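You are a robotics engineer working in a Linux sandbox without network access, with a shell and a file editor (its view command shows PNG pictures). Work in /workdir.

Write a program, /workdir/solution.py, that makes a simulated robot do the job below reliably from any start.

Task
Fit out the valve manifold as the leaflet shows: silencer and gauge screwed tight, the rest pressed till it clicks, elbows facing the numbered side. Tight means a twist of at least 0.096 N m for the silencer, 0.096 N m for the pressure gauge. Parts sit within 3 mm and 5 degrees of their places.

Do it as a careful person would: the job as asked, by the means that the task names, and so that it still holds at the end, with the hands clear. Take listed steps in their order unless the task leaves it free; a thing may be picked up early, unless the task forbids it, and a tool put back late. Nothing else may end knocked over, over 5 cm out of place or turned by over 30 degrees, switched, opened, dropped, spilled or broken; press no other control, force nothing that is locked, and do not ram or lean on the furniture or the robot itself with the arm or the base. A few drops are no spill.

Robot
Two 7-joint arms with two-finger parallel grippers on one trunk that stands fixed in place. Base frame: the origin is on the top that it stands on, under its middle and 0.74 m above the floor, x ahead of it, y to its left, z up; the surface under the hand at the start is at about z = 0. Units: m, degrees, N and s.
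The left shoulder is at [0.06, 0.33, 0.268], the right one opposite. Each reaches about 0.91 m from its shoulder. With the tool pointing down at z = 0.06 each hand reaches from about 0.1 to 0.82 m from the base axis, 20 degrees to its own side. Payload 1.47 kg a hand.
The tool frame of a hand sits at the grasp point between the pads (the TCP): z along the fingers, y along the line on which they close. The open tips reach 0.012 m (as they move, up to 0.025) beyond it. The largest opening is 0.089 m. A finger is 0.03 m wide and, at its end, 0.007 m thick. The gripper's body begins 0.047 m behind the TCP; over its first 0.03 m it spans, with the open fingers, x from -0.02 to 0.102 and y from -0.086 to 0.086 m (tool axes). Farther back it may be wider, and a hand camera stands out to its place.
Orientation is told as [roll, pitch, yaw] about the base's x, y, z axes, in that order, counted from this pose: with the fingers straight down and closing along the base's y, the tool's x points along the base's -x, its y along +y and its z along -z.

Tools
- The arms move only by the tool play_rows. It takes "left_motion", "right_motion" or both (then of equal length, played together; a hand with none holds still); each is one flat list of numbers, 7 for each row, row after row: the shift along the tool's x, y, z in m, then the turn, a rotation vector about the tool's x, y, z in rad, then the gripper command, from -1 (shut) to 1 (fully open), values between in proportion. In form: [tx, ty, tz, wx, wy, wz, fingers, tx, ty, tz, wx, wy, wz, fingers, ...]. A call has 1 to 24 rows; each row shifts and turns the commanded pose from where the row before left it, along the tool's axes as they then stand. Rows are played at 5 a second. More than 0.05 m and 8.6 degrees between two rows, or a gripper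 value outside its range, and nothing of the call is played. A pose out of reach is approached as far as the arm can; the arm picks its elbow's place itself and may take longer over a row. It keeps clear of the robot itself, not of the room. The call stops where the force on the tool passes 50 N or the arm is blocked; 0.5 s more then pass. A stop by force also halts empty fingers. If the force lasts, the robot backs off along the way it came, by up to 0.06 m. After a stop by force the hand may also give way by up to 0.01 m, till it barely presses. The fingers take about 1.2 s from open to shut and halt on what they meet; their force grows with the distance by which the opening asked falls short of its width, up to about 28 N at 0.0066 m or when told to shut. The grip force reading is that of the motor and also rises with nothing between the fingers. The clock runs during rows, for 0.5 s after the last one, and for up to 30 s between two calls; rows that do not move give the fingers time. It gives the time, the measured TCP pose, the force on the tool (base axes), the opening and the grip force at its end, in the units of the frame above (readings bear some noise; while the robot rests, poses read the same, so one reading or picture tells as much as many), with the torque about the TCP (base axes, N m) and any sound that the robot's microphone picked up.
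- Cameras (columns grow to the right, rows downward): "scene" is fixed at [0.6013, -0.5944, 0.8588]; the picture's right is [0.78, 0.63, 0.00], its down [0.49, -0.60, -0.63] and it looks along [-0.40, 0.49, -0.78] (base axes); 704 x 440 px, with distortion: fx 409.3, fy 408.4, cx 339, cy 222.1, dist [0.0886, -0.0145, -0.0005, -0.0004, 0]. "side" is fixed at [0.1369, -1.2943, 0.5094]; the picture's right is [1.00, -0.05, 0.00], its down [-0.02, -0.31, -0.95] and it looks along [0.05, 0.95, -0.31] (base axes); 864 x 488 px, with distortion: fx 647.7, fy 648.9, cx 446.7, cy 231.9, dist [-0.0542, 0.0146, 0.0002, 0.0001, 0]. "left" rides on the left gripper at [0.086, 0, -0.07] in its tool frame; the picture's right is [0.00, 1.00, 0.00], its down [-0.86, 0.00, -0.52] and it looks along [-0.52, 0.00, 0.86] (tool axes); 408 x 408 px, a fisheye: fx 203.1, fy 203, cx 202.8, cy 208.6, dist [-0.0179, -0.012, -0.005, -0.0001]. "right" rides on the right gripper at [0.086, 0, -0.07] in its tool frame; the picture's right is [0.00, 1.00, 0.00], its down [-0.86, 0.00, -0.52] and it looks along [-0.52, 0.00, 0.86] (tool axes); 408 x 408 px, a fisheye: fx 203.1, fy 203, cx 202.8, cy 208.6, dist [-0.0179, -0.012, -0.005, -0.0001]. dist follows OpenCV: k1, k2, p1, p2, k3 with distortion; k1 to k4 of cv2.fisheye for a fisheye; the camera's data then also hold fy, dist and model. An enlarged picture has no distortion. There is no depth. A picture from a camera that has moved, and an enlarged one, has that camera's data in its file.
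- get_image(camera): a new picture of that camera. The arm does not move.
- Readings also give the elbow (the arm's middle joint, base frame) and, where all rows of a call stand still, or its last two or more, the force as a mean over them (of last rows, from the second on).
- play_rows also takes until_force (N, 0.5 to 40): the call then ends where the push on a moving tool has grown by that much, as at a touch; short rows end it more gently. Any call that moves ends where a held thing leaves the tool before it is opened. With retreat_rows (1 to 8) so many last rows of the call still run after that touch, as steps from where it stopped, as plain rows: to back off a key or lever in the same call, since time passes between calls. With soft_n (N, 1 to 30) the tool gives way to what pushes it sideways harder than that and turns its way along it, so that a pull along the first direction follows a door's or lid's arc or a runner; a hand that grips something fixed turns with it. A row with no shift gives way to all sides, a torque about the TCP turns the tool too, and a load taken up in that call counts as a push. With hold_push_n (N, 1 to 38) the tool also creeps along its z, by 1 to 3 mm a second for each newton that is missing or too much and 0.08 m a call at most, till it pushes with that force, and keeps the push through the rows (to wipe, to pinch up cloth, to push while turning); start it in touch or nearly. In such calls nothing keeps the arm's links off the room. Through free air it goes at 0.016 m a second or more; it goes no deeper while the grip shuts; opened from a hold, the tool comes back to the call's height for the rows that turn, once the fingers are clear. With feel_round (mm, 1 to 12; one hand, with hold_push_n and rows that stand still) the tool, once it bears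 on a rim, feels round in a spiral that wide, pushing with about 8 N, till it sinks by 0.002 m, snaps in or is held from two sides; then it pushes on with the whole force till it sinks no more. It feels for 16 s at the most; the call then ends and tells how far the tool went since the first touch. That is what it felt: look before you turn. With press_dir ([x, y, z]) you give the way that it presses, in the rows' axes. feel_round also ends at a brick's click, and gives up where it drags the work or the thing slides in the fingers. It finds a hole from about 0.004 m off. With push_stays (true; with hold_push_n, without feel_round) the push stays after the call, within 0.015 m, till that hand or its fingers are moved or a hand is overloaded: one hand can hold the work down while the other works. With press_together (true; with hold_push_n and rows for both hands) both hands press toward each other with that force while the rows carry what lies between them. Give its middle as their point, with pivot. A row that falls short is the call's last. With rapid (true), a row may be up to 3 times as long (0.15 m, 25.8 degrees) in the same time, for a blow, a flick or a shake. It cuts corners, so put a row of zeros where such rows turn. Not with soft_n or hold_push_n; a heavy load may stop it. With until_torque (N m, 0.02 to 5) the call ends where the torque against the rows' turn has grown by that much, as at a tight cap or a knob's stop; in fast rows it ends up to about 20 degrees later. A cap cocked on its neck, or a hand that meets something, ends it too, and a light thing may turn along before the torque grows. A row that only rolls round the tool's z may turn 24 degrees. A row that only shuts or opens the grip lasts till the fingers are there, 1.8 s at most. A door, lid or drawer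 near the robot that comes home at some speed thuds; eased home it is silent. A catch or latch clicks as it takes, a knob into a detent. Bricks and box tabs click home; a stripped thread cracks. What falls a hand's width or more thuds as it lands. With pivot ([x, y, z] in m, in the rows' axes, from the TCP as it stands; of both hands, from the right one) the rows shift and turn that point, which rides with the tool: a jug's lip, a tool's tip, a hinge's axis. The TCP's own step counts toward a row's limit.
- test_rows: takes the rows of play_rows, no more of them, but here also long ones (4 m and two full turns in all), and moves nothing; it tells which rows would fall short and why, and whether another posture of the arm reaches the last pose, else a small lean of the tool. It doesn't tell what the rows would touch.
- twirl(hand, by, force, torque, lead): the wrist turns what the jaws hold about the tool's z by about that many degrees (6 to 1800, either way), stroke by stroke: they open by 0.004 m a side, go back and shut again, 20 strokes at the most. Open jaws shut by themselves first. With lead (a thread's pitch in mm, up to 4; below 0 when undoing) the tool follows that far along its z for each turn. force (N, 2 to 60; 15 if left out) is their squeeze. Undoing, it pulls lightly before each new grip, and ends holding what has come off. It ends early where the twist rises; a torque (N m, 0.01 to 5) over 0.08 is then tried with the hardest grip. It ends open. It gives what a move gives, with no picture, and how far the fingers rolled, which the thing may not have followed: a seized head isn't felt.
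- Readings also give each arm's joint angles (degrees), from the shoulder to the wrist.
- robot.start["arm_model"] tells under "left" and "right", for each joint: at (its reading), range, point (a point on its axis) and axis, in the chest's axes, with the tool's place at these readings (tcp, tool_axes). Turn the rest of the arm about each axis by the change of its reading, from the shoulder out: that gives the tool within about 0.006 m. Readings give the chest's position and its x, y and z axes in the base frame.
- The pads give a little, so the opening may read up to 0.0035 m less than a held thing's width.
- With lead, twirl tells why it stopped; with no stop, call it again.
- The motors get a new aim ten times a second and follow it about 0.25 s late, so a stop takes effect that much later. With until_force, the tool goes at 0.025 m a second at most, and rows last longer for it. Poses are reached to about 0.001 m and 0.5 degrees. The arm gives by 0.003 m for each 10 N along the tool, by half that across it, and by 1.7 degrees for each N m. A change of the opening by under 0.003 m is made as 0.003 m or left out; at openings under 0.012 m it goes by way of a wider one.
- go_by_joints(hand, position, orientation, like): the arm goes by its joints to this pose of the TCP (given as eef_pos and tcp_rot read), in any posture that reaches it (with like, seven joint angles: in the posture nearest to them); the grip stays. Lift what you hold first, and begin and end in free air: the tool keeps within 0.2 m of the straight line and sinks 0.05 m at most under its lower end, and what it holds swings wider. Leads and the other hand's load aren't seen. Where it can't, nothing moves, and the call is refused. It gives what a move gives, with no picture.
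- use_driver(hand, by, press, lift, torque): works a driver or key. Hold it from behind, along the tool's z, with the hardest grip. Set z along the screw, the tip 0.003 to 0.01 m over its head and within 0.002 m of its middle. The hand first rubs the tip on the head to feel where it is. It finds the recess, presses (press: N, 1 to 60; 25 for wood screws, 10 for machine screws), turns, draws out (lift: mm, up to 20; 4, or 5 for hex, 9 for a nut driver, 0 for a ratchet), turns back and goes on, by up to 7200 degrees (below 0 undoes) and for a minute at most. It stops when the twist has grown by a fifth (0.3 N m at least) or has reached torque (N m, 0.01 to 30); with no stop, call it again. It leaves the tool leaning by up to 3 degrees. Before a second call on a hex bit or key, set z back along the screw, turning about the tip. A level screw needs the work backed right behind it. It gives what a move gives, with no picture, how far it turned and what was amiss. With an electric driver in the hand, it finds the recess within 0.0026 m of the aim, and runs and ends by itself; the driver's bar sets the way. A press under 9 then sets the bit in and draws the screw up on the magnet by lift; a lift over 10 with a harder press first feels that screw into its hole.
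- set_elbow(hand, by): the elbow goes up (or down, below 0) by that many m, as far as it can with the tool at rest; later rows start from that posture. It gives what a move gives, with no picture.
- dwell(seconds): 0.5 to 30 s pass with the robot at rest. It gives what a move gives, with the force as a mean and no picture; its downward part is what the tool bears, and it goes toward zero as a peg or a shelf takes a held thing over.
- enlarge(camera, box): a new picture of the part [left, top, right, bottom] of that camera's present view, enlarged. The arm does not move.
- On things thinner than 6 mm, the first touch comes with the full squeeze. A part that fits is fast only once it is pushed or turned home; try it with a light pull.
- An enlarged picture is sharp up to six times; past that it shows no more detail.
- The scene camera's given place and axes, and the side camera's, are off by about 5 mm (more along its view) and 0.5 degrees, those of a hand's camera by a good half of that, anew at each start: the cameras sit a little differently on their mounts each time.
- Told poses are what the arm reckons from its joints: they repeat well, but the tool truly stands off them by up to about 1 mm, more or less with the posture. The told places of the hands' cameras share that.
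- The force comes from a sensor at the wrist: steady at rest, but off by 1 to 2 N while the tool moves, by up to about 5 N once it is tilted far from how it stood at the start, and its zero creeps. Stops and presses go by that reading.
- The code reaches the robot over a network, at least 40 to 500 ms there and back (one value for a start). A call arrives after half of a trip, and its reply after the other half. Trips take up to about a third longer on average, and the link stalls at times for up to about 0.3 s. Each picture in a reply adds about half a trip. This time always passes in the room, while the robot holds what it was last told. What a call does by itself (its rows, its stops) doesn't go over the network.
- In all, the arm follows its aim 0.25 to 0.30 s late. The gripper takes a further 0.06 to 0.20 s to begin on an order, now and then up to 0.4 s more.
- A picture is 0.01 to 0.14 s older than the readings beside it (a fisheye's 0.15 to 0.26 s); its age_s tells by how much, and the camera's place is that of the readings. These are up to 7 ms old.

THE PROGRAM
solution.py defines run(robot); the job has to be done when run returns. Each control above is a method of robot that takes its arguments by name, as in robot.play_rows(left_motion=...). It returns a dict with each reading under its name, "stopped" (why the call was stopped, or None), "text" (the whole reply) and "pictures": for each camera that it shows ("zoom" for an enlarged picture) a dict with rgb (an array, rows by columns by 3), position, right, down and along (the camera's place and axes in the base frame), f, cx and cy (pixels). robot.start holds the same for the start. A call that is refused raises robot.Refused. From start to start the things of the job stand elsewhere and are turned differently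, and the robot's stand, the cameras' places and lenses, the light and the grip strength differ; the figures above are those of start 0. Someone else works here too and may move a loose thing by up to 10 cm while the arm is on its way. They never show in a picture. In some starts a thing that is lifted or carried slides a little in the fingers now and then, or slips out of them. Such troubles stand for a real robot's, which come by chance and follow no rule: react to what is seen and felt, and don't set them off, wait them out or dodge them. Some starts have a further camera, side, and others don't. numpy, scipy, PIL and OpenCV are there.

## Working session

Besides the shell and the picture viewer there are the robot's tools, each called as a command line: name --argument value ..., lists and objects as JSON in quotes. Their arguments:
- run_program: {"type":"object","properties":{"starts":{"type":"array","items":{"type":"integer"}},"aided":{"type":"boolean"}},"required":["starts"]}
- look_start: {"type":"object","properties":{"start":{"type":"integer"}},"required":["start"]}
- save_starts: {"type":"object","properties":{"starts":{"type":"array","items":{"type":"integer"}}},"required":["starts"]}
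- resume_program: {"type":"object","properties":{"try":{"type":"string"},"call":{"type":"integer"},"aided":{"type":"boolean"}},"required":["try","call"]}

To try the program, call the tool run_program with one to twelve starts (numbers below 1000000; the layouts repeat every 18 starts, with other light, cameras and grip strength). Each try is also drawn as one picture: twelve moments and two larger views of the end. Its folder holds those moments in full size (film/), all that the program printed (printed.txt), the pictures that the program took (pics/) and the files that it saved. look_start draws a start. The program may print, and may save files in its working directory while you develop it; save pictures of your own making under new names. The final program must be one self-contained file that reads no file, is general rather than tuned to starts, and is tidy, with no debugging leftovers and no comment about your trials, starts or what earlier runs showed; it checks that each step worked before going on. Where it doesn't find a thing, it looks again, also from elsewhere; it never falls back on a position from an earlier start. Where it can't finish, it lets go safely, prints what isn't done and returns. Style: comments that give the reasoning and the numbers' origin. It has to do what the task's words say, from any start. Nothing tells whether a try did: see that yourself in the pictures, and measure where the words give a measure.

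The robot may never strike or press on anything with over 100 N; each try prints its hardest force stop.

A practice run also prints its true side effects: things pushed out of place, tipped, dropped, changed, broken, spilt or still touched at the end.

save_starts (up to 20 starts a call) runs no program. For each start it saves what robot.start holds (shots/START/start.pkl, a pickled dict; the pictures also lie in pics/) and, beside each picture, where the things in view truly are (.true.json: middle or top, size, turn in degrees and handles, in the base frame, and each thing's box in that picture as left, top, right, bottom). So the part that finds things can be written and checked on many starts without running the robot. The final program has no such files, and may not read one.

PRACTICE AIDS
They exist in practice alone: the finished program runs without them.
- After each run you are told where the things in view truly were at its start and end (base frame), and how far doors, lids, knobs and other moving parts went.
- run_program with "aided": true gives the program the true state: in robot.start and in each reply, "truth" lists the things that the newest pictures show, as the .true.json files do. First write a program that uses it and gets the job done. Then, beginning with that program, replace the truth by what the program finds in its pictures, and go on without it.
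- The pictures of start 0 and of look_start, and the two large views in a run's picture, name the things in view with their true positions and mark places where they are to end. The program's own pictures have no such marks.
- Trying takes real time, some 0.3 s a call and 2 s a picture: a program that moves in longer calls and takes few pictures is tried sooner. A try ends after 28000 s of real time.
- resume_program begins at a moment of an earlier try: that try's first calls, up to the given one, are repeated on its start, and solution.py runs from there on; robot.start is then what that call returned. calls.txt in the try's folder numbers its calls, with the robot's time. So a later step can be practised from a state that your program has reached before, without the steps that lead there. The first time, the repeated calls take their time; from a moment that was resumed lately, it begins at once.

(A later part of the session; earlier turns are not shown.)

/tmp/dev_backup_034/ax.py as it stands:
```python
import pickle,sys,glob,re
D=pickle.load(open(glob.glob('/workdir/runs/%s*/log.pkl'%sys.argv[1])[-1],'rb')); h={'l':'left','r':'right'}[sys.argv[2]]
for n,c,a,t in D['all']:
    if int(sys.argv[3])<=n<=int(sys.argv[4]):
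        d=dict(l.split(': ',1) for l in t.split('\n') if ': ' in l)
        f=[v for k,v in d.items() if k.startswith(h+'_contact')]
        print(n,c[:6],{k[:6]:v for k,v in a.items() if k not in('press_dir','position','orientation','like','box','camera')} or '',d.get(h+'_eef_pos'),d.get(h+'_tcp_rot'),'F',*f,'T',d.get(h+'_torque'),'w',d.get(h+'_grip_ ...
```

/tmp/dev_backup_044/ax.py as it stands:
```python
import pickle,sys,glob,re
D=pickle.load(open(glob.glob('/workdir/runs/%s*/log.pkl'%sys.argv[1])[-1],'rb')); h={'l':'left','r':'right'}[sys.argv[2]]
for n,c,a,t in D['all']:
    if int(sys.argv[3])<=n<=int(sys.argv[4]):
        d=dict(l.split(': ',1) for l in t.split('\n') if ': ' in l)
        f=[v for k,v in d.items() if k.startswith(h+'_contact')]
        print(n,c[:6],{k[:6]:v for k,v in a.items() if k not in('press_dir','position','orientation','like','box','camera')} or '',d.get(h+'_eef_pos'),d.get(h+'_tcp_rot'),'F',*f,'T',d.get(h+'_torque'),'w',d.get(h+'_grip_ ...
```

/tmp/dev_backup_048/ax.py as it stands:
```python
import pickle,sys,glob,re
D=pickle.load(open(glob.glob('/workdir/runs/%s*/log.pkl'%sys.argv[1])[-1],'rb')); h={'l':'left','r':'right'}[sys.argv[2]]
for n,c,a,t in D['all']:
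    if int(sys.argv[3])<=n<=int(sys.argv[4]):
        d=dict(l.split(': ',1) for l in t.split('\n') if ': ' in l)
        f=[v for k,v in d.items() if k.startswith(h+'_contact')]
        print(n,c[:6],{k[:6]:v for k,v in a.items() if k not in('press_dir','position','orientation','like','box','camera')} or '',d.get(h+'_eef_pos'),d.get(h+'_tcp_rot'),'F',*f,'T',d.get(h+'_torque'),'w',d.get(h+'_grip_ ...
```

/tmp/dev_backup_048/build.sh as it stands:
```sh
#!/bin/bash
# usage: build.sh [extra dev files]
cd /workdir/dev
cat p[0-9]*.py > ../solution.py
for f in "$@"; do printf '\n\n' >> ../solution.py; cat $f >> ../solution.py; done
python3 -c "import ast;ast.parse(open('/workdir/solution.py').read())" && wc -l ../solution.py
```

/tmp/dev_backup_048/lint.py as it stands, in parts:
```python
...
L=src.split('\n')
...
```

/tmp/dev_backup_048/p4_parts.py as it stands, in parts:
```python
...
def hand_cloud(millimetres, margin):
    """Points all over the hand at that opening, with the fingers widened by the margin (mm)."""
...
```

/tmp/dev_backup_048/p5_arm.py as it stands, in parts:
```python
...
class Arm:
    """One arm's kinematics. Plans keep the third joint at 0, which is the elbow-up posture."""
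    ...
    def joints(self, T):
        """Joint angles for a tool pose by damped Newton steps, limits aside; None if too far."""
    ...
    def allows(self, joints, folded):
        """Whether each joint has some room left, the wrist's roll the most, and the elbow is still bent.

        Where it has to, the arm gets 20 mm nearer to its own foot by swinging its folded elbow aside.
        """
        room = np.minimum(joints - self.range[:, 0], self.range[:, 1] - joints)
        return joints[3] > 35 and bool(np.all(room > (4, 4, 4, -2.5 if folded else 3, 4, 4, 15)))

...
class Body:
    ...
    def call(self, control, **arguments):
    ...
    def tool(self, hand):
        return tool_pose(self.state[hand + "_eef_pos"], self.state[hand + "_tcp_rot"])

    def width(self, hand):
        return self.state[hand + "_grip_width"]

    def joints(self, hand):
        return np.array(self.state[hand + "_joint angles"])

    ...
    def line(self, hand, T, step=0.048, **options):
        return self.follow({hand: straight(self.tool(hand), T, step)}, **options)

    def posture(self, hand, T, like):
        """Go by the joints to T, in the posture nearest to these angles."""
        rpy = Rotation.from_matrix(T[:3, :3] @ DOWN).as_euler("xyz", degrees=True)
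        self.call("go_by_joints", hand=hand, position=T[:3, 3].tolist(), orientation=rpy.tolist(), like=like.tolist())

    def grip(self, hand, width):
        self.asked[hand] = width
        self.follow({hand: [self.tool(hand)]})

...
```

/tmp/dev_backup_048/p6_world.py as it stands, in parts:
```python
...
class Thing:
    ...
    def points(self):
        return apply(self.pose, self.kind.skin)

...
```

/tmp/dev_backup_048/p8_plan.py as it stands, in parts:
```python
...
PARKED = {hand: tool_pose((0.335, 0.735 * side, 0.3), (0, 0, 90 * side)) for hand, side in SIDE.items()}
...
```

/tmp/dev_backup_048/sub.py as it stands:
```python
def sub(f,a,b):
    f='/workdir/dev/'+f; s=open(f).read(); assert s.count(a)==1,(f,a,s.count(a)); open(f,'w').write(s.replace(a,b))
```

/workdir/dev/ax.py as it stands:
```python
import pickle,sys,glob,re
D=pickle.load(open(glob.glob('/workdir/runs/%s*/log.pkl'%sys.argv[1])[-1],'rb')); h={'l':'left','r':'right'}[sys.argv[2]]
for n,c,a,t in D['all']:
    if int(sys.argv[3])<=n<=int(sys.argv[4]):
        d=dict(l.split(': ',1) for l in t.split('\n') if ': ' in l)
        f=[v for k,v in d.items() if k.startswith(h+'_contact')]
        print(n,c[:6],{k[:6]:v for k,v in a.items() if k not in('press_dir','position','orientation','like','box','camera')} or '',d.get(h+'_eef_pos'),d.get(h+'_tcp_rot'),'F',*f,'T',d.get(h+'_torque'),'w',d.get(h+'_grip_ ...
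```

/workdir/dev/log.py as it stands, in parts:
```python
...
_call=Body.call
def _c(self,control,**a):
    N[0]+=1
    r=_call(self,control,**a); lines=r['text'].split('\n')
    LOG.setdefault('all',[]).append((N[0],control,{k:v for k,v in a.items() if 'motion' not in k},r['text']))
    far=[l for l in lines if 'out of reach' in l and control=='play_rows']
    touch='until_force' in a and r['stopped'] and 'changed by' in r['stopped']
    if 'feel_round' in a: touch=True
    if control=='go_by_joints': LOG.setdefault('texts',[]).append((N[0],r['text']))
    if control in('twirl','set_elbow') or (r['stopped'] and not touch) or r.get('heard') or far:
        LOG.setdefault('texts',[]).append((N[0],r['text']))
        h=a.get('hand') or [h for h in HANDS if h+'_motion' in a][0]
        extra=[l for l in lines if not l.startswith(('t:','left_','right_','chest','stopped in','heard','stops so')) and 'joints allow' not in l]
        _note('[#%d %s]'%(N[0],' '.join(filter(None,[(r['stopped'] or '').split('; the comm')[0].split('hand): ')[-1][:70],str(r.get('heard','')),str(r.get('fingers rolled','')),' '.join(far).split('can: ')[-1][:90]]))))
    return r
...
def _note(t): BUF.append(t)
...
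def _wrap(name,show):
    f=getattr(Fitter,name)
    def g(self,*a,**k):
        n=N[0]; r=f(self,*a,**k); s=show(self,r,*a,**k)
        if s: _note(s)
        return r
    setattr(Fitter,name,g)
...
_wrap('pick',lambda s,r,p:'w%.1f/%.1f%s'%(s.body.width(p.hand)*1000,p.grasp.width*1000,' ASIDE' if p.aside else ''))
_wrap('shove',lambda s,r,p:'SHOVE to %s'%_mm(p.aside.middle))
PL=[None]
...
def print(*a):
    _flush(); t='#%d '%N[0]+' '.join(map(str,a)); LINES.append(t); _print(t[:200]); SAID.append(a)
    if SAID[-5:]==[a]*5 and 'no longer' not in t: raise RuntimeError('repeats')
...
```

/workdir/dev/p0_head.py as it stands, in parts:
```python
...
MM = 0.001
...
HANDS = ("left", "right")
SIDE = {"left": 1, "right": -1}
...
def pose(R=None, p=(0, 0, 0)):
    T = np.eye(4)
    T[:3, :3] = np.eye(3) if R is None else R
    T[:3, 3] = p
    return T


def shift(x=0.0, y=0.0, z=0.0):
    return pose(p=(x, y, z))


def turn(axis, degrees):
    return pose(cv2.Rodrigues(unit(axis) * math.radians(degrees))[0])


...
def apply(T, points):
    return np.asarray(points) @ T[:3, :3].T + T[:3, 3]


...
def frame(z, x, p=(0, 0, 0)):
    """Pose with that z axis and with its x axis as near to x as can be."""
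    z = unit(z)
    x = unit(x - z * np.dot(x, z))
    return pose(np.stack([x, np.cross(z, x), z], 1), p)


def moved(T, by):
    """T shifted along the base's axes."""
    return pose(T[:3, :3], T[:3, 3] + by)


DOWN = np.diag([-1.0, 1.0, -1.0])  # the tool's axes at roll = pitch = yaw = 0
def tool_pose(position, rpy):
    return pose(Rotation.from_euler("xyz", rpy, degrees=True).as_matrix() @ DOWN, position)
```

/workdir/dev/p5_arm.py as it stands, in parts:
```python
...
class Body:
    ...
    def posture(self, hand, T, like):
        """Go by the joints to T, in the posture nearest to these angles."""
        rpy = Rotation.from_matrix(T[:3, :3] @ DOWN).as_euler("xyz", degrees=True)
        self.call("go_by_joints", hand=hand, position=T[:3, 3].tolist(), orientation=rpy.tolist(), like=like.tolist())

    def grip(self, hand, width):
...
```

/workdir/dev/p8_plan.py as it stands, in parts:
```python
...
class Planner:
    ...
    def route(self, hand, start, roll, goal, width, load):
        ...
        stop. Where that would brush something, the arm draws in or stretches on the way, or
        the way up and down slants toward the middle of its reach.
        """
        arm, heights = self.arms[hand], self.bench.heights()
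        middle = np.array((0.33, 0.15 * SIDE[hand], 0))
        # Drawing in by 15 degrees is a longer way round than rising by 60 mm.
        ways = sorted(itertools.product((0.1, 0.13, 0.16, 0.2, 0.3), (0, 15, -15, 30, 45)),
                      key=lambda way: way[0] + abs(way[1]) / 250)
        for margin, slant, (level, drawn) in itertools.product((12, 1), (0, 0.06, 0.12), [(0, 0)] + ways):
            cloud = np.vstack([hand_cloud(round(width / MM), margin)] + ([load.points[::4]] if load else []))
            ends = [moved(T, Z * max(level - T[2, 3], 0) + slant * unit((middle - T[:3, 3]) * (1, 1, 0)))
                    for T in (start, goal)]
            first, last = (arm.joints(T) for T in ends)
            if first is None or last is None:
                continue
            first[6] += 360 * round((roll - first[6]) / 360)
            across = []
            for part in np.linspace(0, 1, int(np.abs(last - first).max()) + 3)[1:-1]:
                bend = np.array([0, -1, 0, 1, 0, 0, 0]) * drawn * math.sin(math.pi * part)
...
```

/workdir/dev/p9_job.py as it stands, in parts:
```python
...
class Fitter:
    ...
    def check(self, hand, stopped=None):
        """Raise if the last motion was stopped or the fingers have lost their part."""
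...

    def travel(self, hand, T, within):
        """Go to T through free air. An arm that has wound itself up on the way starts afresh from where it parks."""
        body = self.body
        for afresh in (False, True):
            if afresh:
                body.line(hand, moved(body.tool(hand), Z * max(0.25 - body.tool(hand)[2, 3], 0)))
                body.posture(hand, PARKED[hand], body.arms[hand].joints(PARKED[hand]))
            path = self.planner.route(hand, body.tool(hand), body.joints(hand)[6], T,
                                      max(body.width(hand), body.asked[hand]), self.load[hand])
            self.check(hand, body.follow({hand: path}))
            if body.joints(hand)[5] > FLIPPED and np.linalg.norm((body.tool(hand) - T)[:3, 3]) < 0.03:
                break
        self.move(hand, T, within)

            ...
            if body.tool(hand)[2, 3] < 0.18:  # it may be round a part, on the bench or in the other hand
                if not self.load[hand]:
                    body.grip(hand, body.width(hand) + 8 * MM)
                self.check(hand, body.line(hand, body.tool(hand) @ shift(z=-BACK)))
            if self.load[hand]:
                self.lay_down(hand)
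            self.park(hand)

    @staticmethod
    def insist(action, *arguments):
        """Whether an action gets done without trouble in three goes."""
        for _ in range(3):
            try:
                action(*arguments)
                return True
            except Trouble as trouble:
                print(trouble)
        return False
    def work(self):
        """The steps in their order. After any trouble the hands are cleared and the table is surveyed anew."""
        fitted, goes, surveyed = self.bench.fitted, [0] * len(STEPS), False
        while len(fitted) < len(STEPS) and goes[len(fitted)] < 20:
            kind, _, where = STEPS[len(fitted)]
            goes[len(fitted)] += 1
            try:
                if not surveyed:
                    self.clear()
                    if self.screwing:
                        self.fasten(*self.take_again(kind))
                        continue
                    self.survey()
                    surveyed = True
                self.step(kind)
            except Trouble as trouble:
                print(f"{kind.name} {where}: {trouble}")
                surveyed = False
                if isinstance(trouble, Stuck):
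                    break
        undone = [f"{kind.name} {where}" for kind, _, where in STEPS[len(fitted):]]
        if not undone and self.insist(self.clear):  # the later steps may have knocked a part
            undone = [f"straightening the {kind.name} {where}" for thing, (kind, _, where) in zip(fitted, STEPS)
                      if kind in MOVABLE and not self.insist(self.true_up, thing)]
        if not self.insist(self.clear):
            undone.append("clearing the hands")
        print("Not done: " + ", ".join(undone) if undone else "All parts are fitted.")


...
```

View /tmp/a.png

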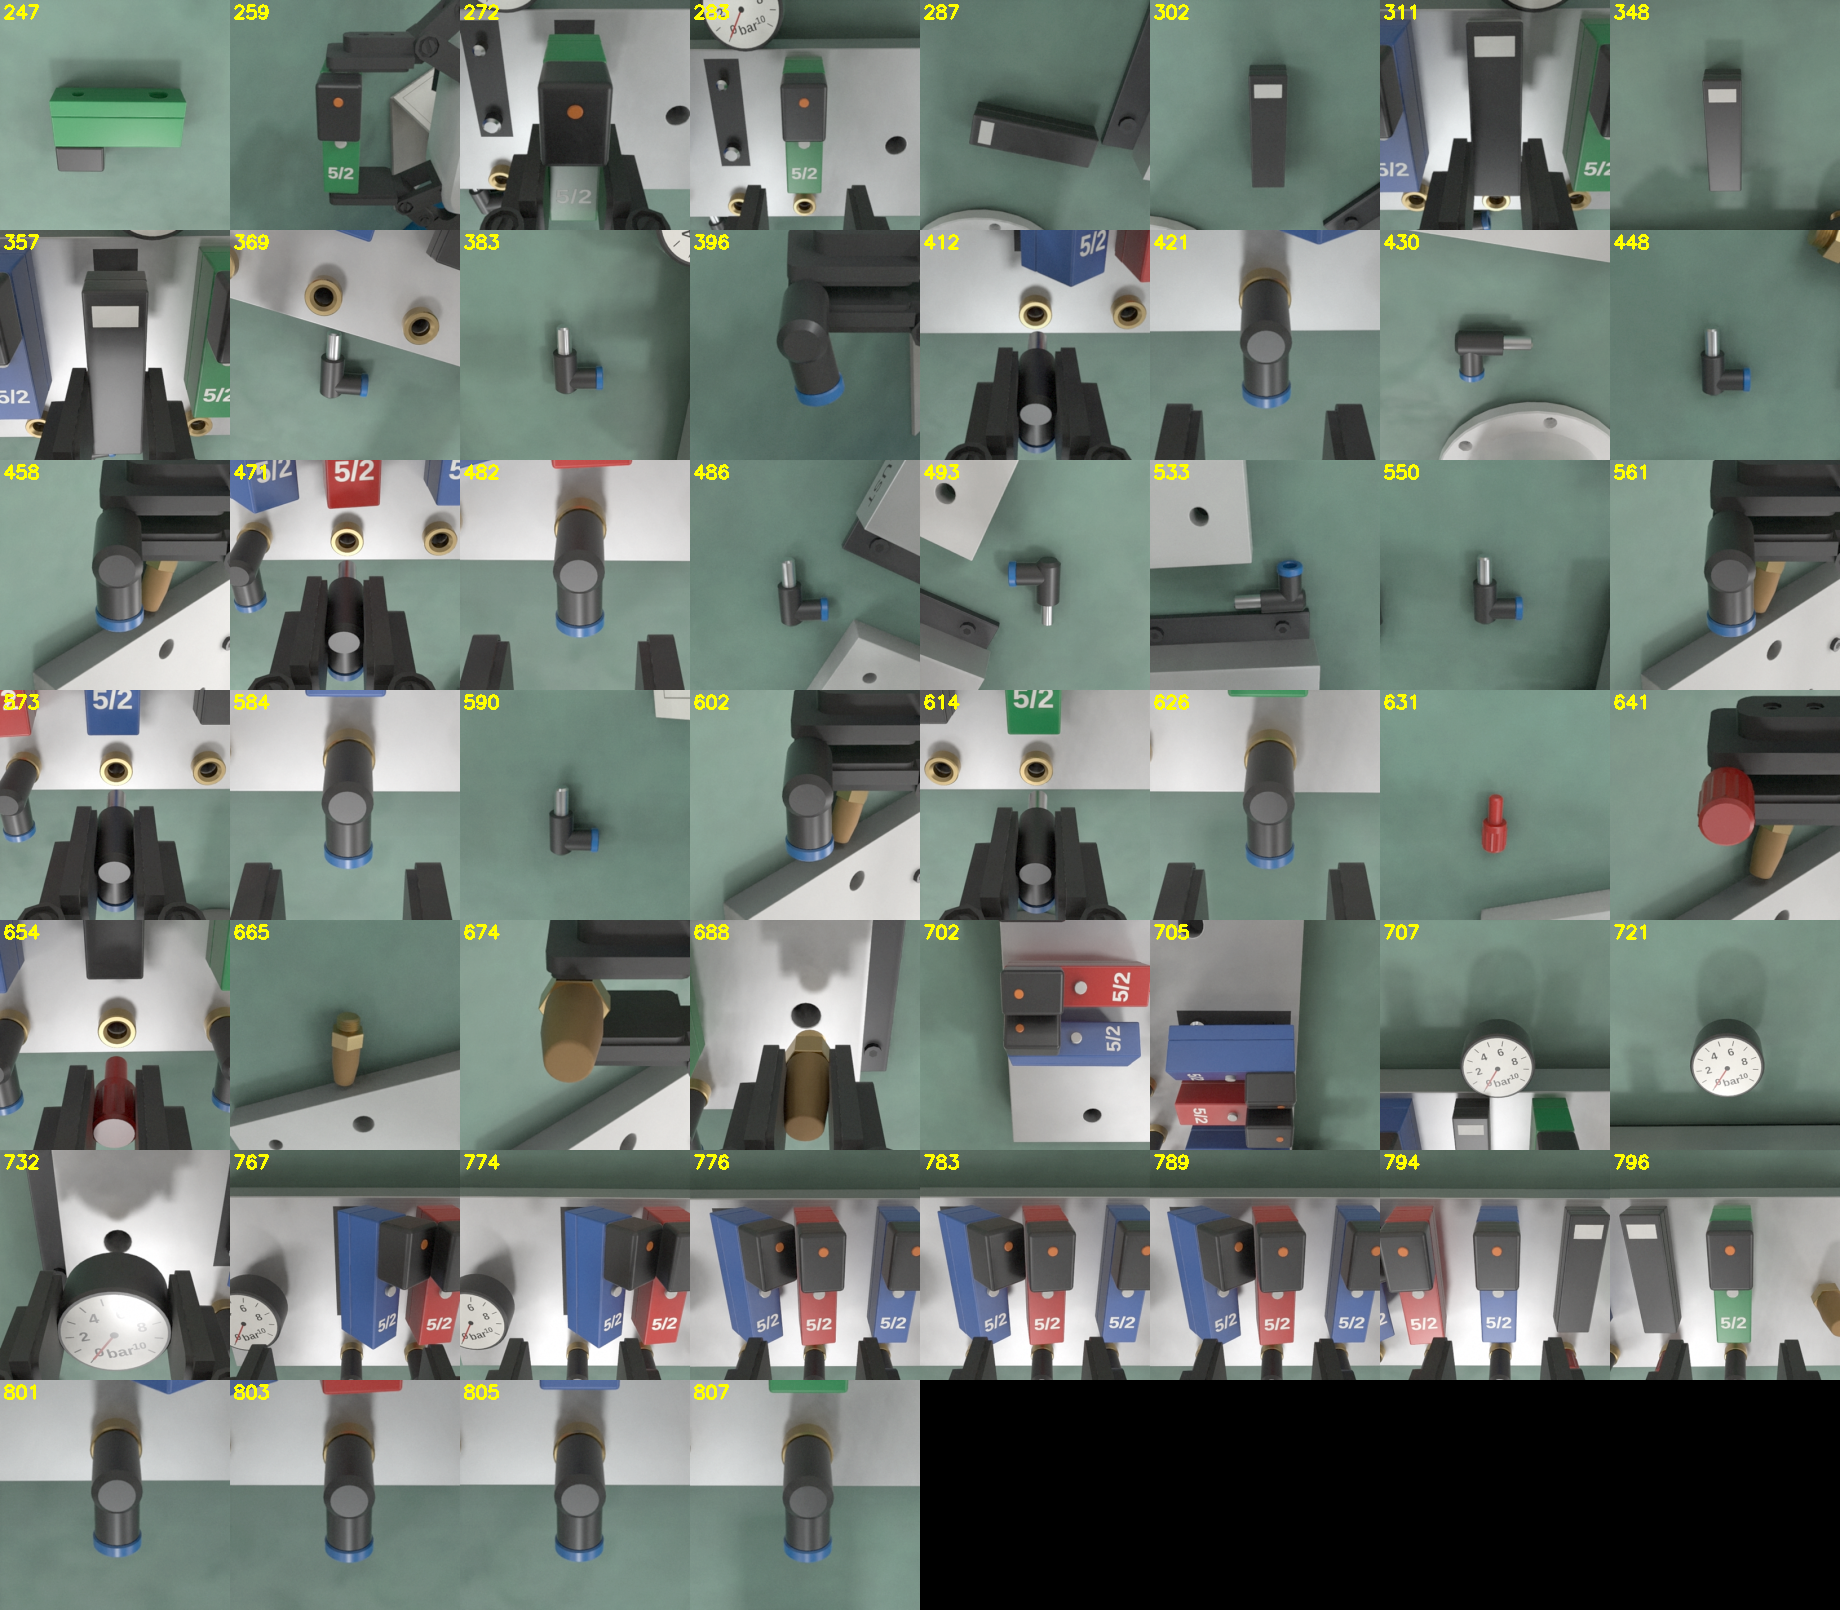

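```bash
cd /workdir/runs/050_start3020; python3 - <<'E'
import glob,cv2,numpy as np,json
fs=['pics/%s.png'%n for n in ('156_left','159_left','169_right','325_left','327_left','336_right','512_left','514_left')]+['film/'+f for f in sorted(__import__('os').listdir('film'))[5:9]]
ims=[]
for f in fs:
    im=cv2.imread(f); im=cv2.resize(im,(480,int(480*im.shape[0]/im.shape[1])),interpolation=cv2.INTER_CUBIC); im=(255*(im/255)**0.7).astype(np.uint8)
    cv2.putText(im,f[5:12],(3,18),0,0.6,(0,255,255),2); ims.append(im)
c=4; n=-(-len(ims)//c); W=np.zeros((480*n,480*c,3),np.uint8)
for k,i in enumerate(ims): W[k//c*480:k//c*480+i.shape[0],k%c*480:k%c*480+480]=i
cv2.imwrite('/tmp/a.png',W)
E
sed -n '255,385p' calls.txt | tr '\n' ';' | sed 's/play_rows/p/g; s/ s / /g'; echo; for n in 287 302 311 348 357 369 383 396 412; do echo $n $(cat pics/${n}_zoom.json | cut -c1-140); done; cat ../044_start1029/trace.txt | cut -c1-500
```

```text
255 613.7 p;256 616.5 p;257 617.6 p;258 620.1 p;259 621.5 p;260 622.6 p;261 627.2 p;262 627.4 enlarge;263 630.8 p;264 631.8 p;265 632.7 p;266 633.7 p;267 636.2 p;268 637.5 p;269 639.0 p;270 642.5 p;271 642.7 enlarge;272 645.0 p;273 647.4 p;274 649.1 p;275 650.8 p;276 651.7 p;277 653.9 p;278 655.2 p;279 656.3 p;280 663.0 p;281 666.0 go_by_joints;282 671.9 p;283 672.8 p;284 673.0 get_image;285 675.9 p;286 676.1 get_image;287 679.0 p;288 679.2 get_image;289 682.1 p;290 682.3 get_image;291 685.3 p;292 688.0 go_by_joints;293 695.1 p;294 696.0 p;295 696.2 get_image;296 699.0 p;297 699.2 get_image;298 702.1 p;299 702.3 get_image;300 705.2 p;301 705.3 get_image;302 737.5 p;303 739.4 go_by_joints;304 744.6 p;305 744.8 enlarge;306 748.5 p;307 749.5 p;308 751.9 p;309 753.4 p;310 755.0 p;311 757.4 p;312 758.3 p;313 759.2 p;314 759.4 enlarge;315 760.7 p;316 761.6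 p;317 762.5 p;318 765.6 p;319 774.4 p;320 776.3 p;321 778.0 p;322 779.0 p;323 780.1 p;324 783.9 p;325 784.1 enlarge;326 789.3 p;327 790.2 p;328 792.7 p;329 794.2 p;330 795.8 p;331 800.2 p;332 801.2 p;333 802.0 p;334 802.9 p;335 805.4 p;336 806.7 p;337 807.9 p;338 811.1 p;339 811.3 enlarge;340 815.4 p;341 816.2 p;342 818.8 p;343 820.2 p;344 821.8 p;345 827.6 p;346 829.2 p;347 830.1 p;348 837.6 p;349 841.5 p;350 842.4 p;351 842.6 enlarge;352 846.1 p;353 847.0 p;354 847.9 p;355 848.8 p;356 851.3 p;357 853.0 p;358 855.1 p;359 856.2 p;360 864.3 p;361 867.2 p;362 868.6 go_by_joints;363 872.0 go_by_joints;364 878.1 p;365 880.5 p;366 880.7 enlarge;367 883.2 p;368 886.3 p;369 889.5 p;370 892.6 p;371 894.3 p;372 895.2 p;373 896.3 p;374 898.1 p;375 898.2 enlarge;376 907.0 p;377 908.1 p;378 910.6 go_by_joints;379 913.6 go_by_joints;380 921.1 p;381 922.6 p;382 923.5 p;383 923.7 enlarge;384 928.2 p;385 929.2 p;
287 {"position": [0.2795, 0.3335, 0.1696], "right": [0.1955, -0.9807, -0.0027], "down": [-0.8357, -0.168, 0.5228], "along": [-0.5132, -0.1, -0.8
302 {"position": [0.2826, 0.4207, 0.1695], "right": [0.7034, -0.7108, 0.0035], "down": [-0.6112, -0.6022, 0.5138], "along": [-0.363, -0.3635, -0
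311 {"position": [0.3428, 0.0348, 0.1617], "right": [-0.004, -1.0, 0.0017], "down": [-0.8561, 0.0043, 0.5168], "along": [-0.5168, 0.0007, -0.856
348 {"position": [0.4912, 0.1029, 0.1687], "right": [0.0083, -1.0, -0.0001], "down": [-0.8562, -0.0072, 0.5166], "along": [-0.5165, -0.0042, -0.
357 {"position": [0.3418, 0.0357, 0.1624], "right": [-0.0045, -1.0, 0.0039], "down": [-0.855, 0.0058, 0.5186], "along": [-0.5186, -0.001, -0.855
369 {"position": [0.2442, 0.0848, 0.1674], "right": [0.3096, -0.9508, 0.0012], "down": [-0.813, -0.264, 0.5189], "along": [-0.4931, -0.1616, -0.
383 {"position": [0.379, 0.0148, 0.167], "right": [-1.0, 0.004, -0.0024], "down": [0.0022, 0.8552, 0.5182], "along": [0.0041, 0.5182, -0.8552],
396 {"position": [0.3778, -0.2974, 0.2016], "right": [0.0033, 0.7091, 0.7051], "down": [0.8536, -0.3693, 0.3674], "along": [0.5209, 0.6006, -0.6
412 {"position": [0.2873, 0.17, 0.1732], "right": [0.0003, -1.0, 0.003], "down": [-0.8568, 0.0014, 0.5156], "along": [-0.5156, -0.0027, -0.8568]
#26 SURVEY red0.8 gre0.8 blu0.8 gau0.1 gau0.6 sil0.8 sto0.8 elb0.6 blu0.8 bla0.5 gau0.3 elb0.6 elb0.4 elb0.5 #31 look l blu 423.3,48.0,9.6 0.75 w72.0/72.0 pass 0.77 -0.9,-0.1,-0.5 4d held 0.82 -2.3,-0.1,-2.7 4d #61 seat 0.6,-0.7 8:6.0 10F:2.4 18:1.7 [#68 snap] 24:-1.2 ok r t=212
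#76 look l red 427.9,269.3,9.6 0.74 w72.0/72.0 pass 0.90 -1.1,-0.1,-0.8 1d held 0.92 -1.4,-0.1,-0.5 0d #105 seat 0.7,-1.1 8:6.1 10F:2.4 18:2.0 [#112 the force on the tool passed its limit at 50 N (the readings are from  snap] 24:0.0 ok r t=343
#120 look l blu 279.4,379.8,9.7 0.77 w72.0/72.0 pass 0.92 -0.9,0.3,-0.8 1d held 0.81 -0.5,-0.0,0.3 1d #144 seat 0.6,-1.1 8:5.3 18:3.2 [#148 snap] 24:-0.8 ok r t=450
#154 look r gre 161.7,158.2,9.8 0.63 w45.9/46.2 ASIDE #167 look r gre 159.6,160.4,9.6 0.75 w72.0/72.0 pass 0.79 -1.6,-0.6,0.2 2d held 0.71 -3.4,0.1,-1.3 0d #191 seat -0.3,-0.3 8:5.9 18:2.2 [#195 snap] 24:-1.6 ok l t=570
#200 look l bla 308.4,243.1,8.9 0.72 w19.9/20.0 [#206 the held thing left the tool]
#206 blanking plate at station 4: the blanking plate is no longer in the left hand
#231 SURVEY gau0.6 sil0.8 sto0.8 elb0.5 sto0.4 bla0.7 bla0.3 gau0.1 bla0.3 elb0.7 elb0.5 elb0.5 #235 look l bla 387.6,150.1,9.9 0.69 w72.0/72.0 pass 0.34 -0.0,2.4,-0.4 2d held 0.36 -3.0,-0.2,-3.7 9d
#263 blanking plate at station 4: the blanking plate sits askew in the fingers
#294 SURVEY gau0.6 bla0.6 sil0.9 sto0.8 elb0.6 sto0.3 elb0.4 bla0.3 gau0.1 elb0.3 elb0.4 elb0.4 #304 look l bla None #308 look r bla 174.9,-39.4,9.8 0.55 w72.0/72.0 pass 0.97 -2.2,-0.9,0.7 2d held 0.82 -2.4,0.1,-2.2 0d #335 seat -0.5,-0.2 8:0.1 [#340 snap] 18:-1.2 ok l t=1064
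#346 look r elb 163.5,-140.4,7.1 0.40 w8.1/8.0 pass 0.76 -0.2,0.3,2.9 1d held 0.67 -1.9,-0.1,-2.2 0d #368 seat -0.9,-0.7 8:1.8 18:1.7 [#374 snap] 24:0.4 sight 0.5,0.1,0.2 0.4d ok l t=1170
#382 look r elb 458.6,-366.0,7.0 0.49 w28.8/28.8 ASIDE #396 look r elb 459.4,-380.0,7.0 0.50 w8.1/8.0 pass 0.77 -0.2,-0.5,2.4 0d held 0.68 -0.8,-0.0,-0.5 1d #426 seat -0.5,-0.1 8:1.1 18:0.9 [#432 snap] 24:0.0 sight 0.0,-0.4,0.2 0.0d ok l t=1354
#440 look r elb 462.8,-253.8,7.1 0.49 w8.1/8.0 pass 0.25 -0.3,2.4,1.4 7d [#465 the held thing left the tool]
#465 elbow in port 3: the elbow is no longer in the left hand
#488 SURVEY gau0.6 elb0.3 elb0.4 elb0.3 gau0.1 sil0.8 sto0.8 elb0.2 elb0.5 gau0.3 elb0.2 elb0.4 elb0.1 elb0.5 #492 look r elb 212.8,223.3,7.0 0.53 w8.1/8.0 pass 0.75 -0.2,-0.3,2.6 0d held 0.74 -1.2,-0.1,-1.8 1d #514 seat -0.4,-0.3 8:1.8 18:1.6 [#518 snap] 24:0.5 sight 0.0,-0.0,0.2 0.8d ok l t=1652
#526 look r elb 529.3,-317.1,7.0 0.47 w8.1/8.0 pass 0.28 -0.3,2.5,1.9 5d held 0.79 -2.2,-0.2,-0.6 0d #551 seat 0.2,-0.6 8:1.3 18:1.0 [#557 snap] 24:-0.1 sight -0.0,0.2,0.1 1.6d ok l t=1796
#564 look l sto 466.9,-108.5,7.4 0.77 w8.1/8.0 pass 0.82 -0.7,0.7,0.1 0d held 0.67 -0.2,-0.0,0.1 1d #592 seat 0.7,-1.2 8:1.5 18:1.2 [#596 snap] 24:-2.7 ok r t=1902
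#603 look l sil 459.2,-27.2,9.7 0.84 #607 look r sil 459.1,-28.3,9.6 0.75 w44.0/43.8 ASIDE #623 look r sil 458.8,-19.8,9.7 0.67 w19.6/18.5 pass 0.84 -1.2,0.2,1.8 2d held 0.87 -0.9,-0.0,-0.5 1d #646 seat -0.4,-0.8 8:4.5 3:4.5 [#655 the twist at the wrist rose to the torque asked for 1058.0] ok l t=2127
#661 look r gau 383.4,-225.2,19.7 0.56 w39.5/40.0 held 0.66 -1.9,-0.1,-0.6 2d #668 seat 0.6,-0.8 8:3.8 3:3.8 [#676 980.0] [#677 the twist at the wrist rose to the torque asked for 84.0] ok r t=2271
sight 0.6,0.3,0.0 0.5d sight -0.1,-0.4,0.1 0.2d sight 0.1,-0.4,0.2 0.7d sight -0.0,-0.1,0.4 1.5d
#702 All parts are fitted.
#702 cpu 468
```

View /tmp/a.png

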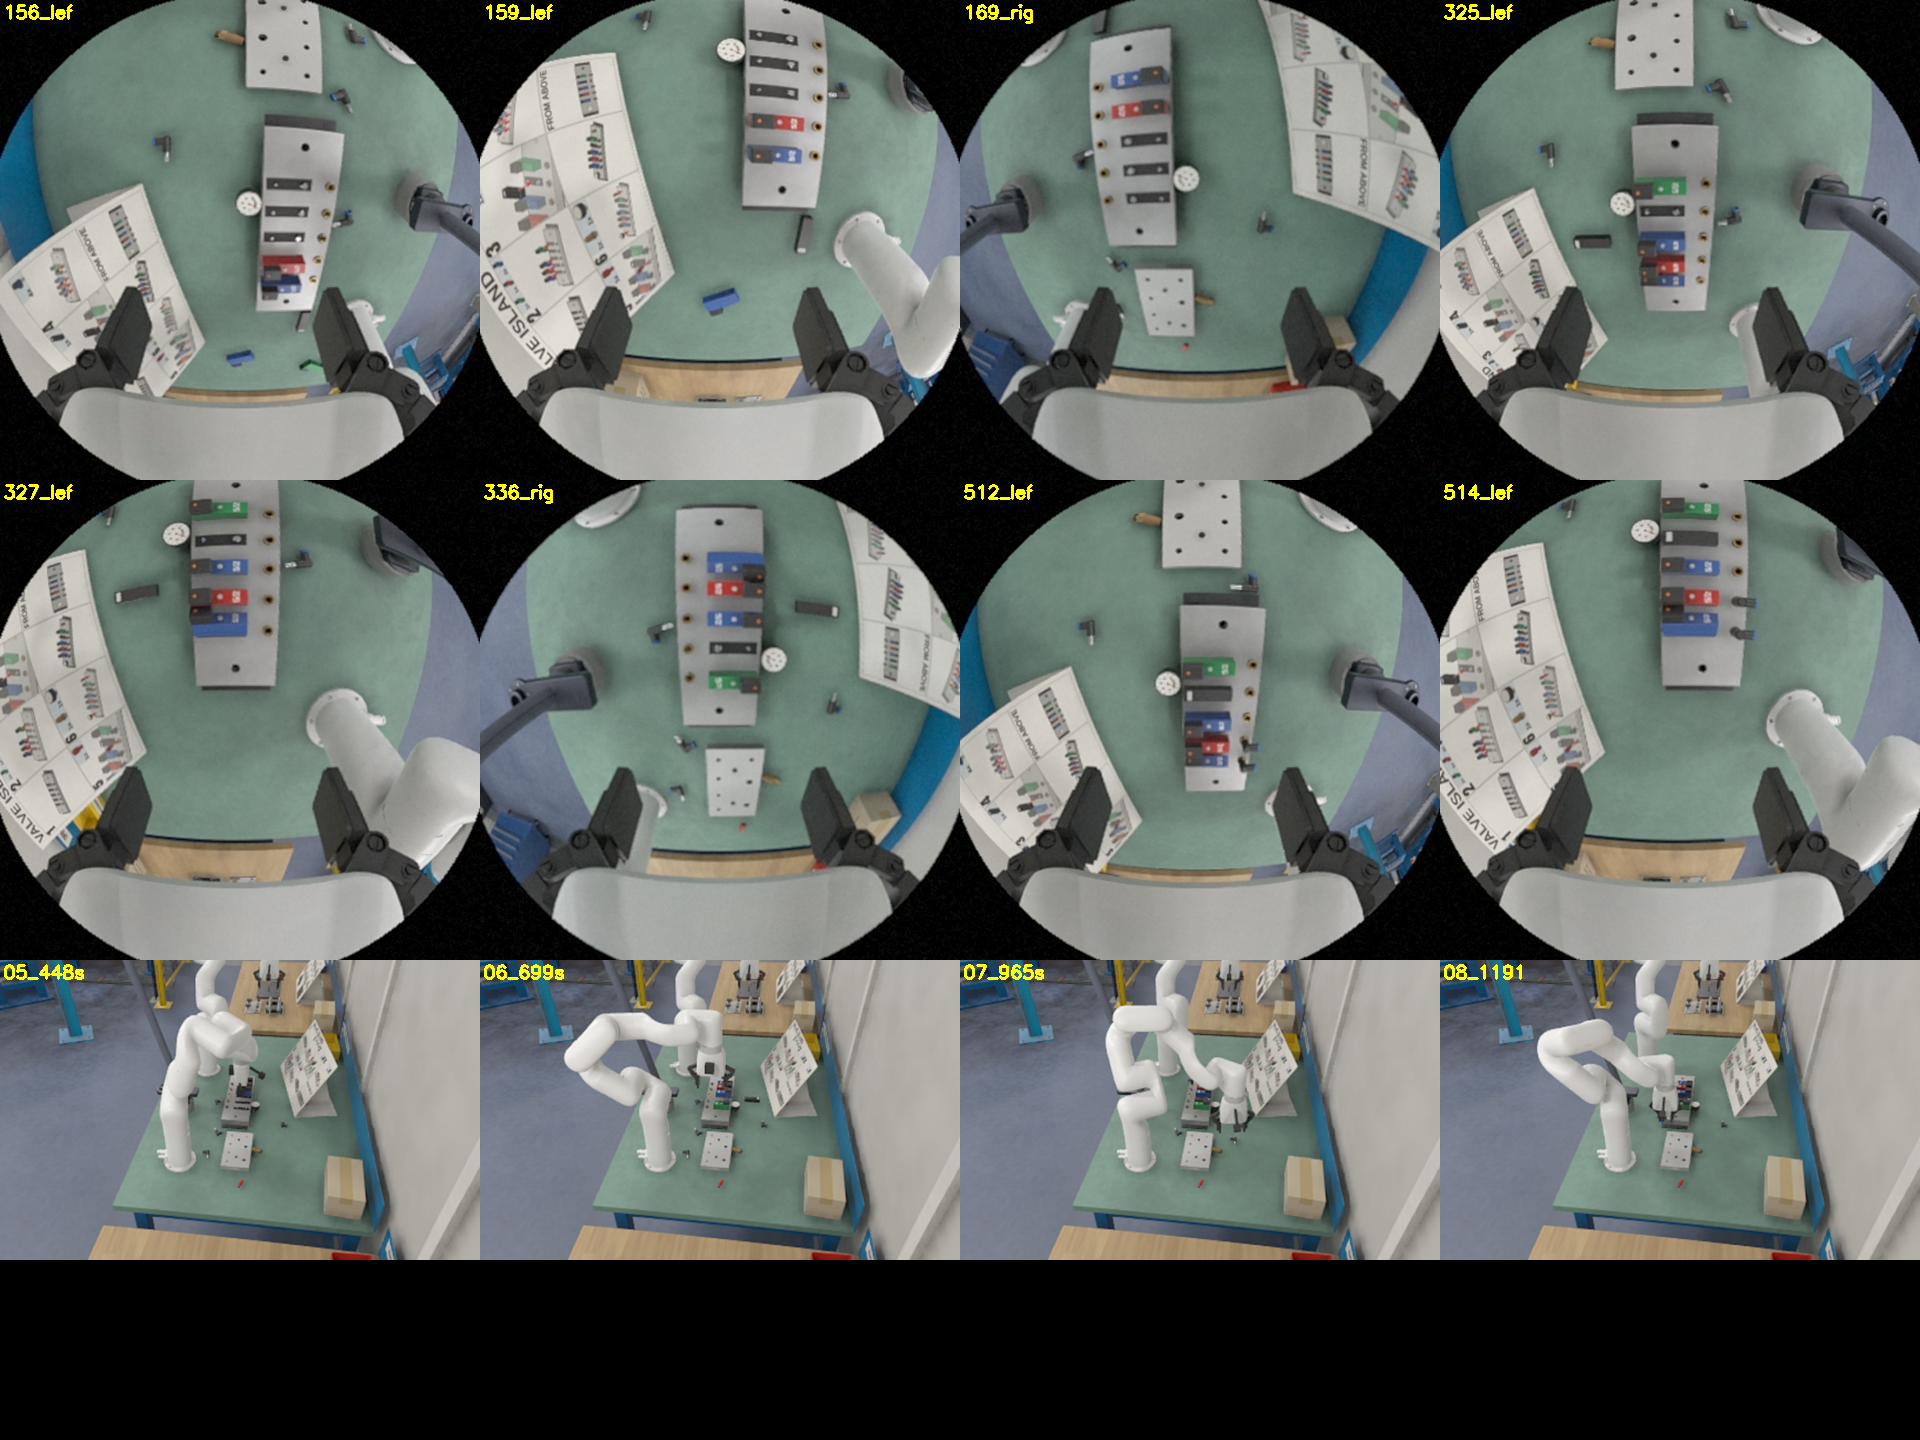

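```bash
cd /workdir/dev; python3 ax.py 044_start1029 l 200 208; for n in 629 636; do cat ../runs/050_start3023/pics/${n}_zoom.json | cut -c1-170; echo; done; python3 - <<'E'
import pickle,glob,re
# all force stops and refusals in the logged batches
for f in sorted(glob.glob('/workdir/runs/04[489]*/log.pkl')):
    D=pickle.load(open(f,'rb'))
    for n,c,a,t in D['all']:
        if 'passed its limit' in t or 'pop' in t.split('heard')[-1][:30] and 'heard' in t:
            print(f.split('/')[3],n,c,{k:v for k,v in a.items() if k!='press_dir'},[l[:140] for l in t.split('\n') if l.startswith(('stopped','heard'))])
E
```

```text
200 enlarg  None None F T None w None   
201 play_r  [0.3048, 0.2574, 0.0927] [-0.2, 0.5, 106.7] F [0.3, 0.2, -0.9] T [-0.04, 0.04, 0.02] w 0.0316   
202 play_r  [0.3036, 0.2571, 0.0566] [0.3, 1.0, 107.2] F [0.9, 0.2, -0.4] T [-0.04, 0.12, 0.02] w 0.0316   
203 play_r {'until_': 4} [0.3048, 0.257, 0.0308] [-0.2, 0.5, 107.2] F [0.4, 0.1, -0.7] T [-0.02, 0.05, 0.01] w 0.0316   
204 play_r  [0.3049, 0.2571, 0.0309] [-0.2, 0.5, 106.7] F [0.2, 0.3, -0.9] T [-0.06, 0.02, 0.02] w 0.0199   
205 play_r  [0.3043, 0.2575, 0.091] [-0.2, 0.5, 106.7] F [0.4, 0.2, -0.7] T [-0.03, 0.06, 0.02] w 0.0199   
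206 play_r  [0.3296, -0.0036, 0.1302] [0.1, 0.0, 167.8] F [0.4, -0.2, -0.5] T [0.0, 0.05, 0.02] w 0.0092  ['stopped in row 10 (left hand): the held thing left the tool; the commanded pose is now the'] 
207 play_r  [0.3296, -0.0038, 0.1302] [0.2, 0.1, 167.7] F [0.6, 0.0, -0.6] T [0.01, 0.08, 0.01] w 0.0171   
208 play_r  [0.3294, -0.0038, 0.1905] [0.3, 0.2, 167.7] F [0.6, 0.1, -0.4] T [-0.01, 0.08, 0.02] w 0.0171   
{"position": [0.286, 0.0887, 0.197], "right": [-0.0032, -1.0, 0.0018], "down": [-0.8543, 0.0036, 0.5198], "along": [-0.5198, 0.0002, -0.8543], "f": 1030.1, "cx": 224.2, "

{"position": [0.1092, 0.0218, 0.1761], "right": [0.1414, 0.9899, 0.0015], "down": [0.8471, -0.1217, 0.5172], "along": [0.5122, -0.0718, -0.8559], "f": 310.5, "cx": 204.8,

044_start1029 112 play_rows {'hold_push_n': 24, 'soft_n': 3} ['heard: snap', 'stopped in row 4 (right hand): the force on the tool passed its limit at 50 N (the readings are from after the stop); the commanded pose is ']
048_start2031 757 play_rows {} ['stopped in row 1 (left hand): the force on the tool passed its limit at 50 N (the readings are from after the stop); the commanded pose is n']
048_start2031 758 play_rows {} ['stopped in row 2 (left hand): the force on the tool passed its limit at 50 N (the readings are from after the stop); the commanded pose is n']
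049_start15 185 twirl {'hand': 'right', 'by': 500, 'force': 25, 'torque': 0.15, 'lead': 1.3} ['stopped: the force on the tool passed its limit at 50 N (the readings are from after the stop); the commanded pose is now the measured one']
```

View /workdir/runs/050_start3020/pics/311_zoom.png

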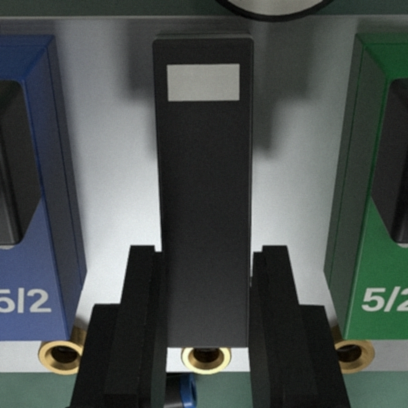

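```bash
cd /workdir/dev; python3 - <<'E'
from sub import sub
sub('p8_plan.py','''        for margin, slant, (level, drawn) in itertools.product((12, 1), (0, 0.06, 0.12), [(0, 0)] + ways):
            cloud = np.vstack([hand_cloud(round(width / MM), margin)] + ([load.points[::4]] if load else []))
''','''        # A load that slips may swing right down between the pads, which hold it 15 mm beyond the TCP.
        carried = [apply(shift(z=0.015) @ turn(Y, swing) @ shift(z=-0.015), load.points[::4])
                   for swing in (0, 45, -45, 90, -90) if load]
        for margin, slant, (level, drawn) in itertools.product((12, 1), (0, 0.06, 0.12), [(0, 0)] + ways):
            cloud = np.vstack([hand_cloud(round(width / MM), margin)] + carried)
''')
sub('p5_arm.py','''        """Go by the joints to T, in the posture nearest to these angles."""
        rpy = Rotation.from_matrix(T[:3, :3] @ DOWN).as_euler("xyz", degrees=True)
        self.call("go_by_joints", hand=hand, position=T[:3, 3].tolist(), orientation=rpy.tolist(), like=like.tolist())
''','''        """Go by the joints to T, in the posture nearest to these angles. Returns whether there was a way."""
        rpy = Rotation.from_matrix(T[:3, :3] @ DOWN).as_euler("xyz", degrees=True).tolist()
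        try:
            self.call("go_by_joints", hand=hand, position=T[:3, 3].tolist(), orientation=rpy, like=like.tolist())
        except Trouble:
            return False
        return True
''')
sub('p9_job.py','''    def travel(self, hand, T, within):
        """Go to T through free air. An arm that has wound itself up on the way starts afresh from where it parks."""
        body = self.body
        for afresh in (False, True):
            if afresh:
                body.line(hand, moved(body.tool(hand), Z * max(0.25 - body.tool(hand)[2, 3], 0)))
                body.posture(hand, PARKED[hand], body.arms[hand].joints(PARKED[hand]))
''','''    def unwind(self, hand):
        """Bring an arm back into the elbow-up posture, above all that stands on the table.

        Not every two poses have a way by the joints between them, so several of each are tried.
        """
        body, side = self.body, SIDE[hand]
        goals = [PARKED[hand]] + [tool_pose((0.35, y * side, z), (0, 0, yaw * side))
                                  for y, z, yaw in itertools.product((0.5, 0.1), (0.3, 0.42), (90, 0))]
        here = body.tool(hand)
        for start in (moved(here, Z * max(0.25 - here[2, 3], 0)), pose(here[:3, :3], (0.38, 0.2 * side, 0.33)),
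                      frame(-Z, here[:3, 0], (0.38, 0.3 * side, 0.33)), frame(-Z, here[:3, 0], PARKED[hand][:3, 3])):
            self.check(hand, body.line(hand, start))
            if any(body.posture(hand, T, body.arms[hand].joints(T)) for T in goals):
                break
        self.check(hand)

    def travel(self, hand, T, within):
        """Go to T through free air. An arm that has wound itself up on the way starts afresh."""
        body = self.body
        for afresh in (False, True):
            if afresh:
                self.unwind(hand)
''')
sub('p9_job.py','''    @staticmethod
    def insist(''','''    def let_go(self, hand):
        """The last resort for a hand that finds no way: set its part down where it is."""
        body, T = self.body, self.body.tool(hand)
        body.line(hand, moved(T, -T[2, 3] * Z), step=0.005, until_force=3)
        body.grip(hand, body.width(hand) + 12 * MM)
        body.line(hand, T)

    @staticmethod
    def insist(''')
sub('p9_job.py','''            undone.append("clearing the hands")
''','''            undone.append("parking the arms")
            for hand in filter(self.load.get, HANDS):
                self.insist(self.let_go, hand)
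''')
sub('log.py','''    r=_call(self,control,**a); lines''','''    try: r=_call(self,control,**a)
    except Trouble:
        N[0]-=1; _note('[REFUSED %s %s q=%s]'%(np.round(a.get('position',0),2),np.round(a.get('orientation',0)),self.joints(a.get('hand','left')))); raise
    lines''')
sub('log.py','''_wrap('shove',''','''_wrap('unwind',lambda s,r,h:'#%d UNWOUND %s %s'%(N[0],s.body.tool(h)[:3,3].round(2),s.body.joints(h)))
_wrap('shove',''')
E
cat > t_uw.py <<'E'
exec(open('lib.py').read())
D=L('/workdir/runs/048_start2031/log.pkl')
for h in HANDS:
    a=Arm(D['start'],h); side=SIDE[h]
    print(a.range.tolist())
    for y,z,yaw in itertools.product((0.5, 0.1), (0.3, 0.42), (90, 0)):
        q=a.joints(tool_pose((0.35, y * side, z), (0, 0, yaw * side))); print(h,y,z,yaw,q if q is None else q.round(), q is not None and a.allows(q,False))
E
python3 t_uw.py; ./build.sh; python3 lint.py; ./build.sh log.py
```

```text
[[-175.0, 175.0], [-116.0, 118.0], [-175.0, 175.0], [-3.0, 181.0], [-175.0, 175.0], [-95.0, 178.0], [-175.0, 175.0]]
left 0.5 0.3 90 [ -30.  -28.    0.  131.   -0.   76. -120.] True
left 0.5 0.3 0 [-30. -28.   0. 131.  -0.  76. 150.] True
left 0.5 0.42 90 [ -30.  -24.    0.  109.   -0.   96. -120.] True
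left 0.5 0.42 0 [-30. -24.   0. 109.  -0.  96. 150.] True
left 0.1 0.3 90 [ 38. -21.   0. 126.  -0.  75. -52.] True
left 0.1 0.3 0 [  38.  -21.    0.  126.   -0.   75. -142.] True
left 0.1 0.42 90 [ 38. -18.   0. 104.  -0.  94. -52.] True
left 0.1 0.42 0 [  38.  -18.    0.  104.   -0.   94. -142.] True
[[-175.0, 175.0], [-116.0, 118.0], [-175.0, 175.0], [-3.0, 181.0], [-175.0, 175.0], [-95.0, 178.0], [-175.0, 175.0]]
right 0.5 0.3 90 [ -30.  -28.    0.  131.   -0.   76. -120.] True
right 0.5 0.3 0 [-30. -28.   0. 131.  -0.  76. 150.] True
right 0.5 0.42 90 [ -30.  -24.    0.  109.   -0.   96. -120.] True
right 0.5 0.42 0 [-30. -24.   0. 109.  -0.  96. 150.] True
right 0.1 0.3 90 [ 38. -21.   0. 126.  -0.  75. -52.] True
right 0.1 0.3 0 [  38.  -21.    0.  126.   -0.   75. -142.] True
right 0.1 0.42 90 [ 38. -18.   0. 104.  -0.  94. -52.] True
right 0.1 0.42 0 [  38.  -18.    0.  104.   -0.   94. -142.] True
1827 ../solution.py
'ts are fitted.")\n\n\ndef run(robot):\n    Fitter(robot).work()\n'
1921 ../solution.py
```

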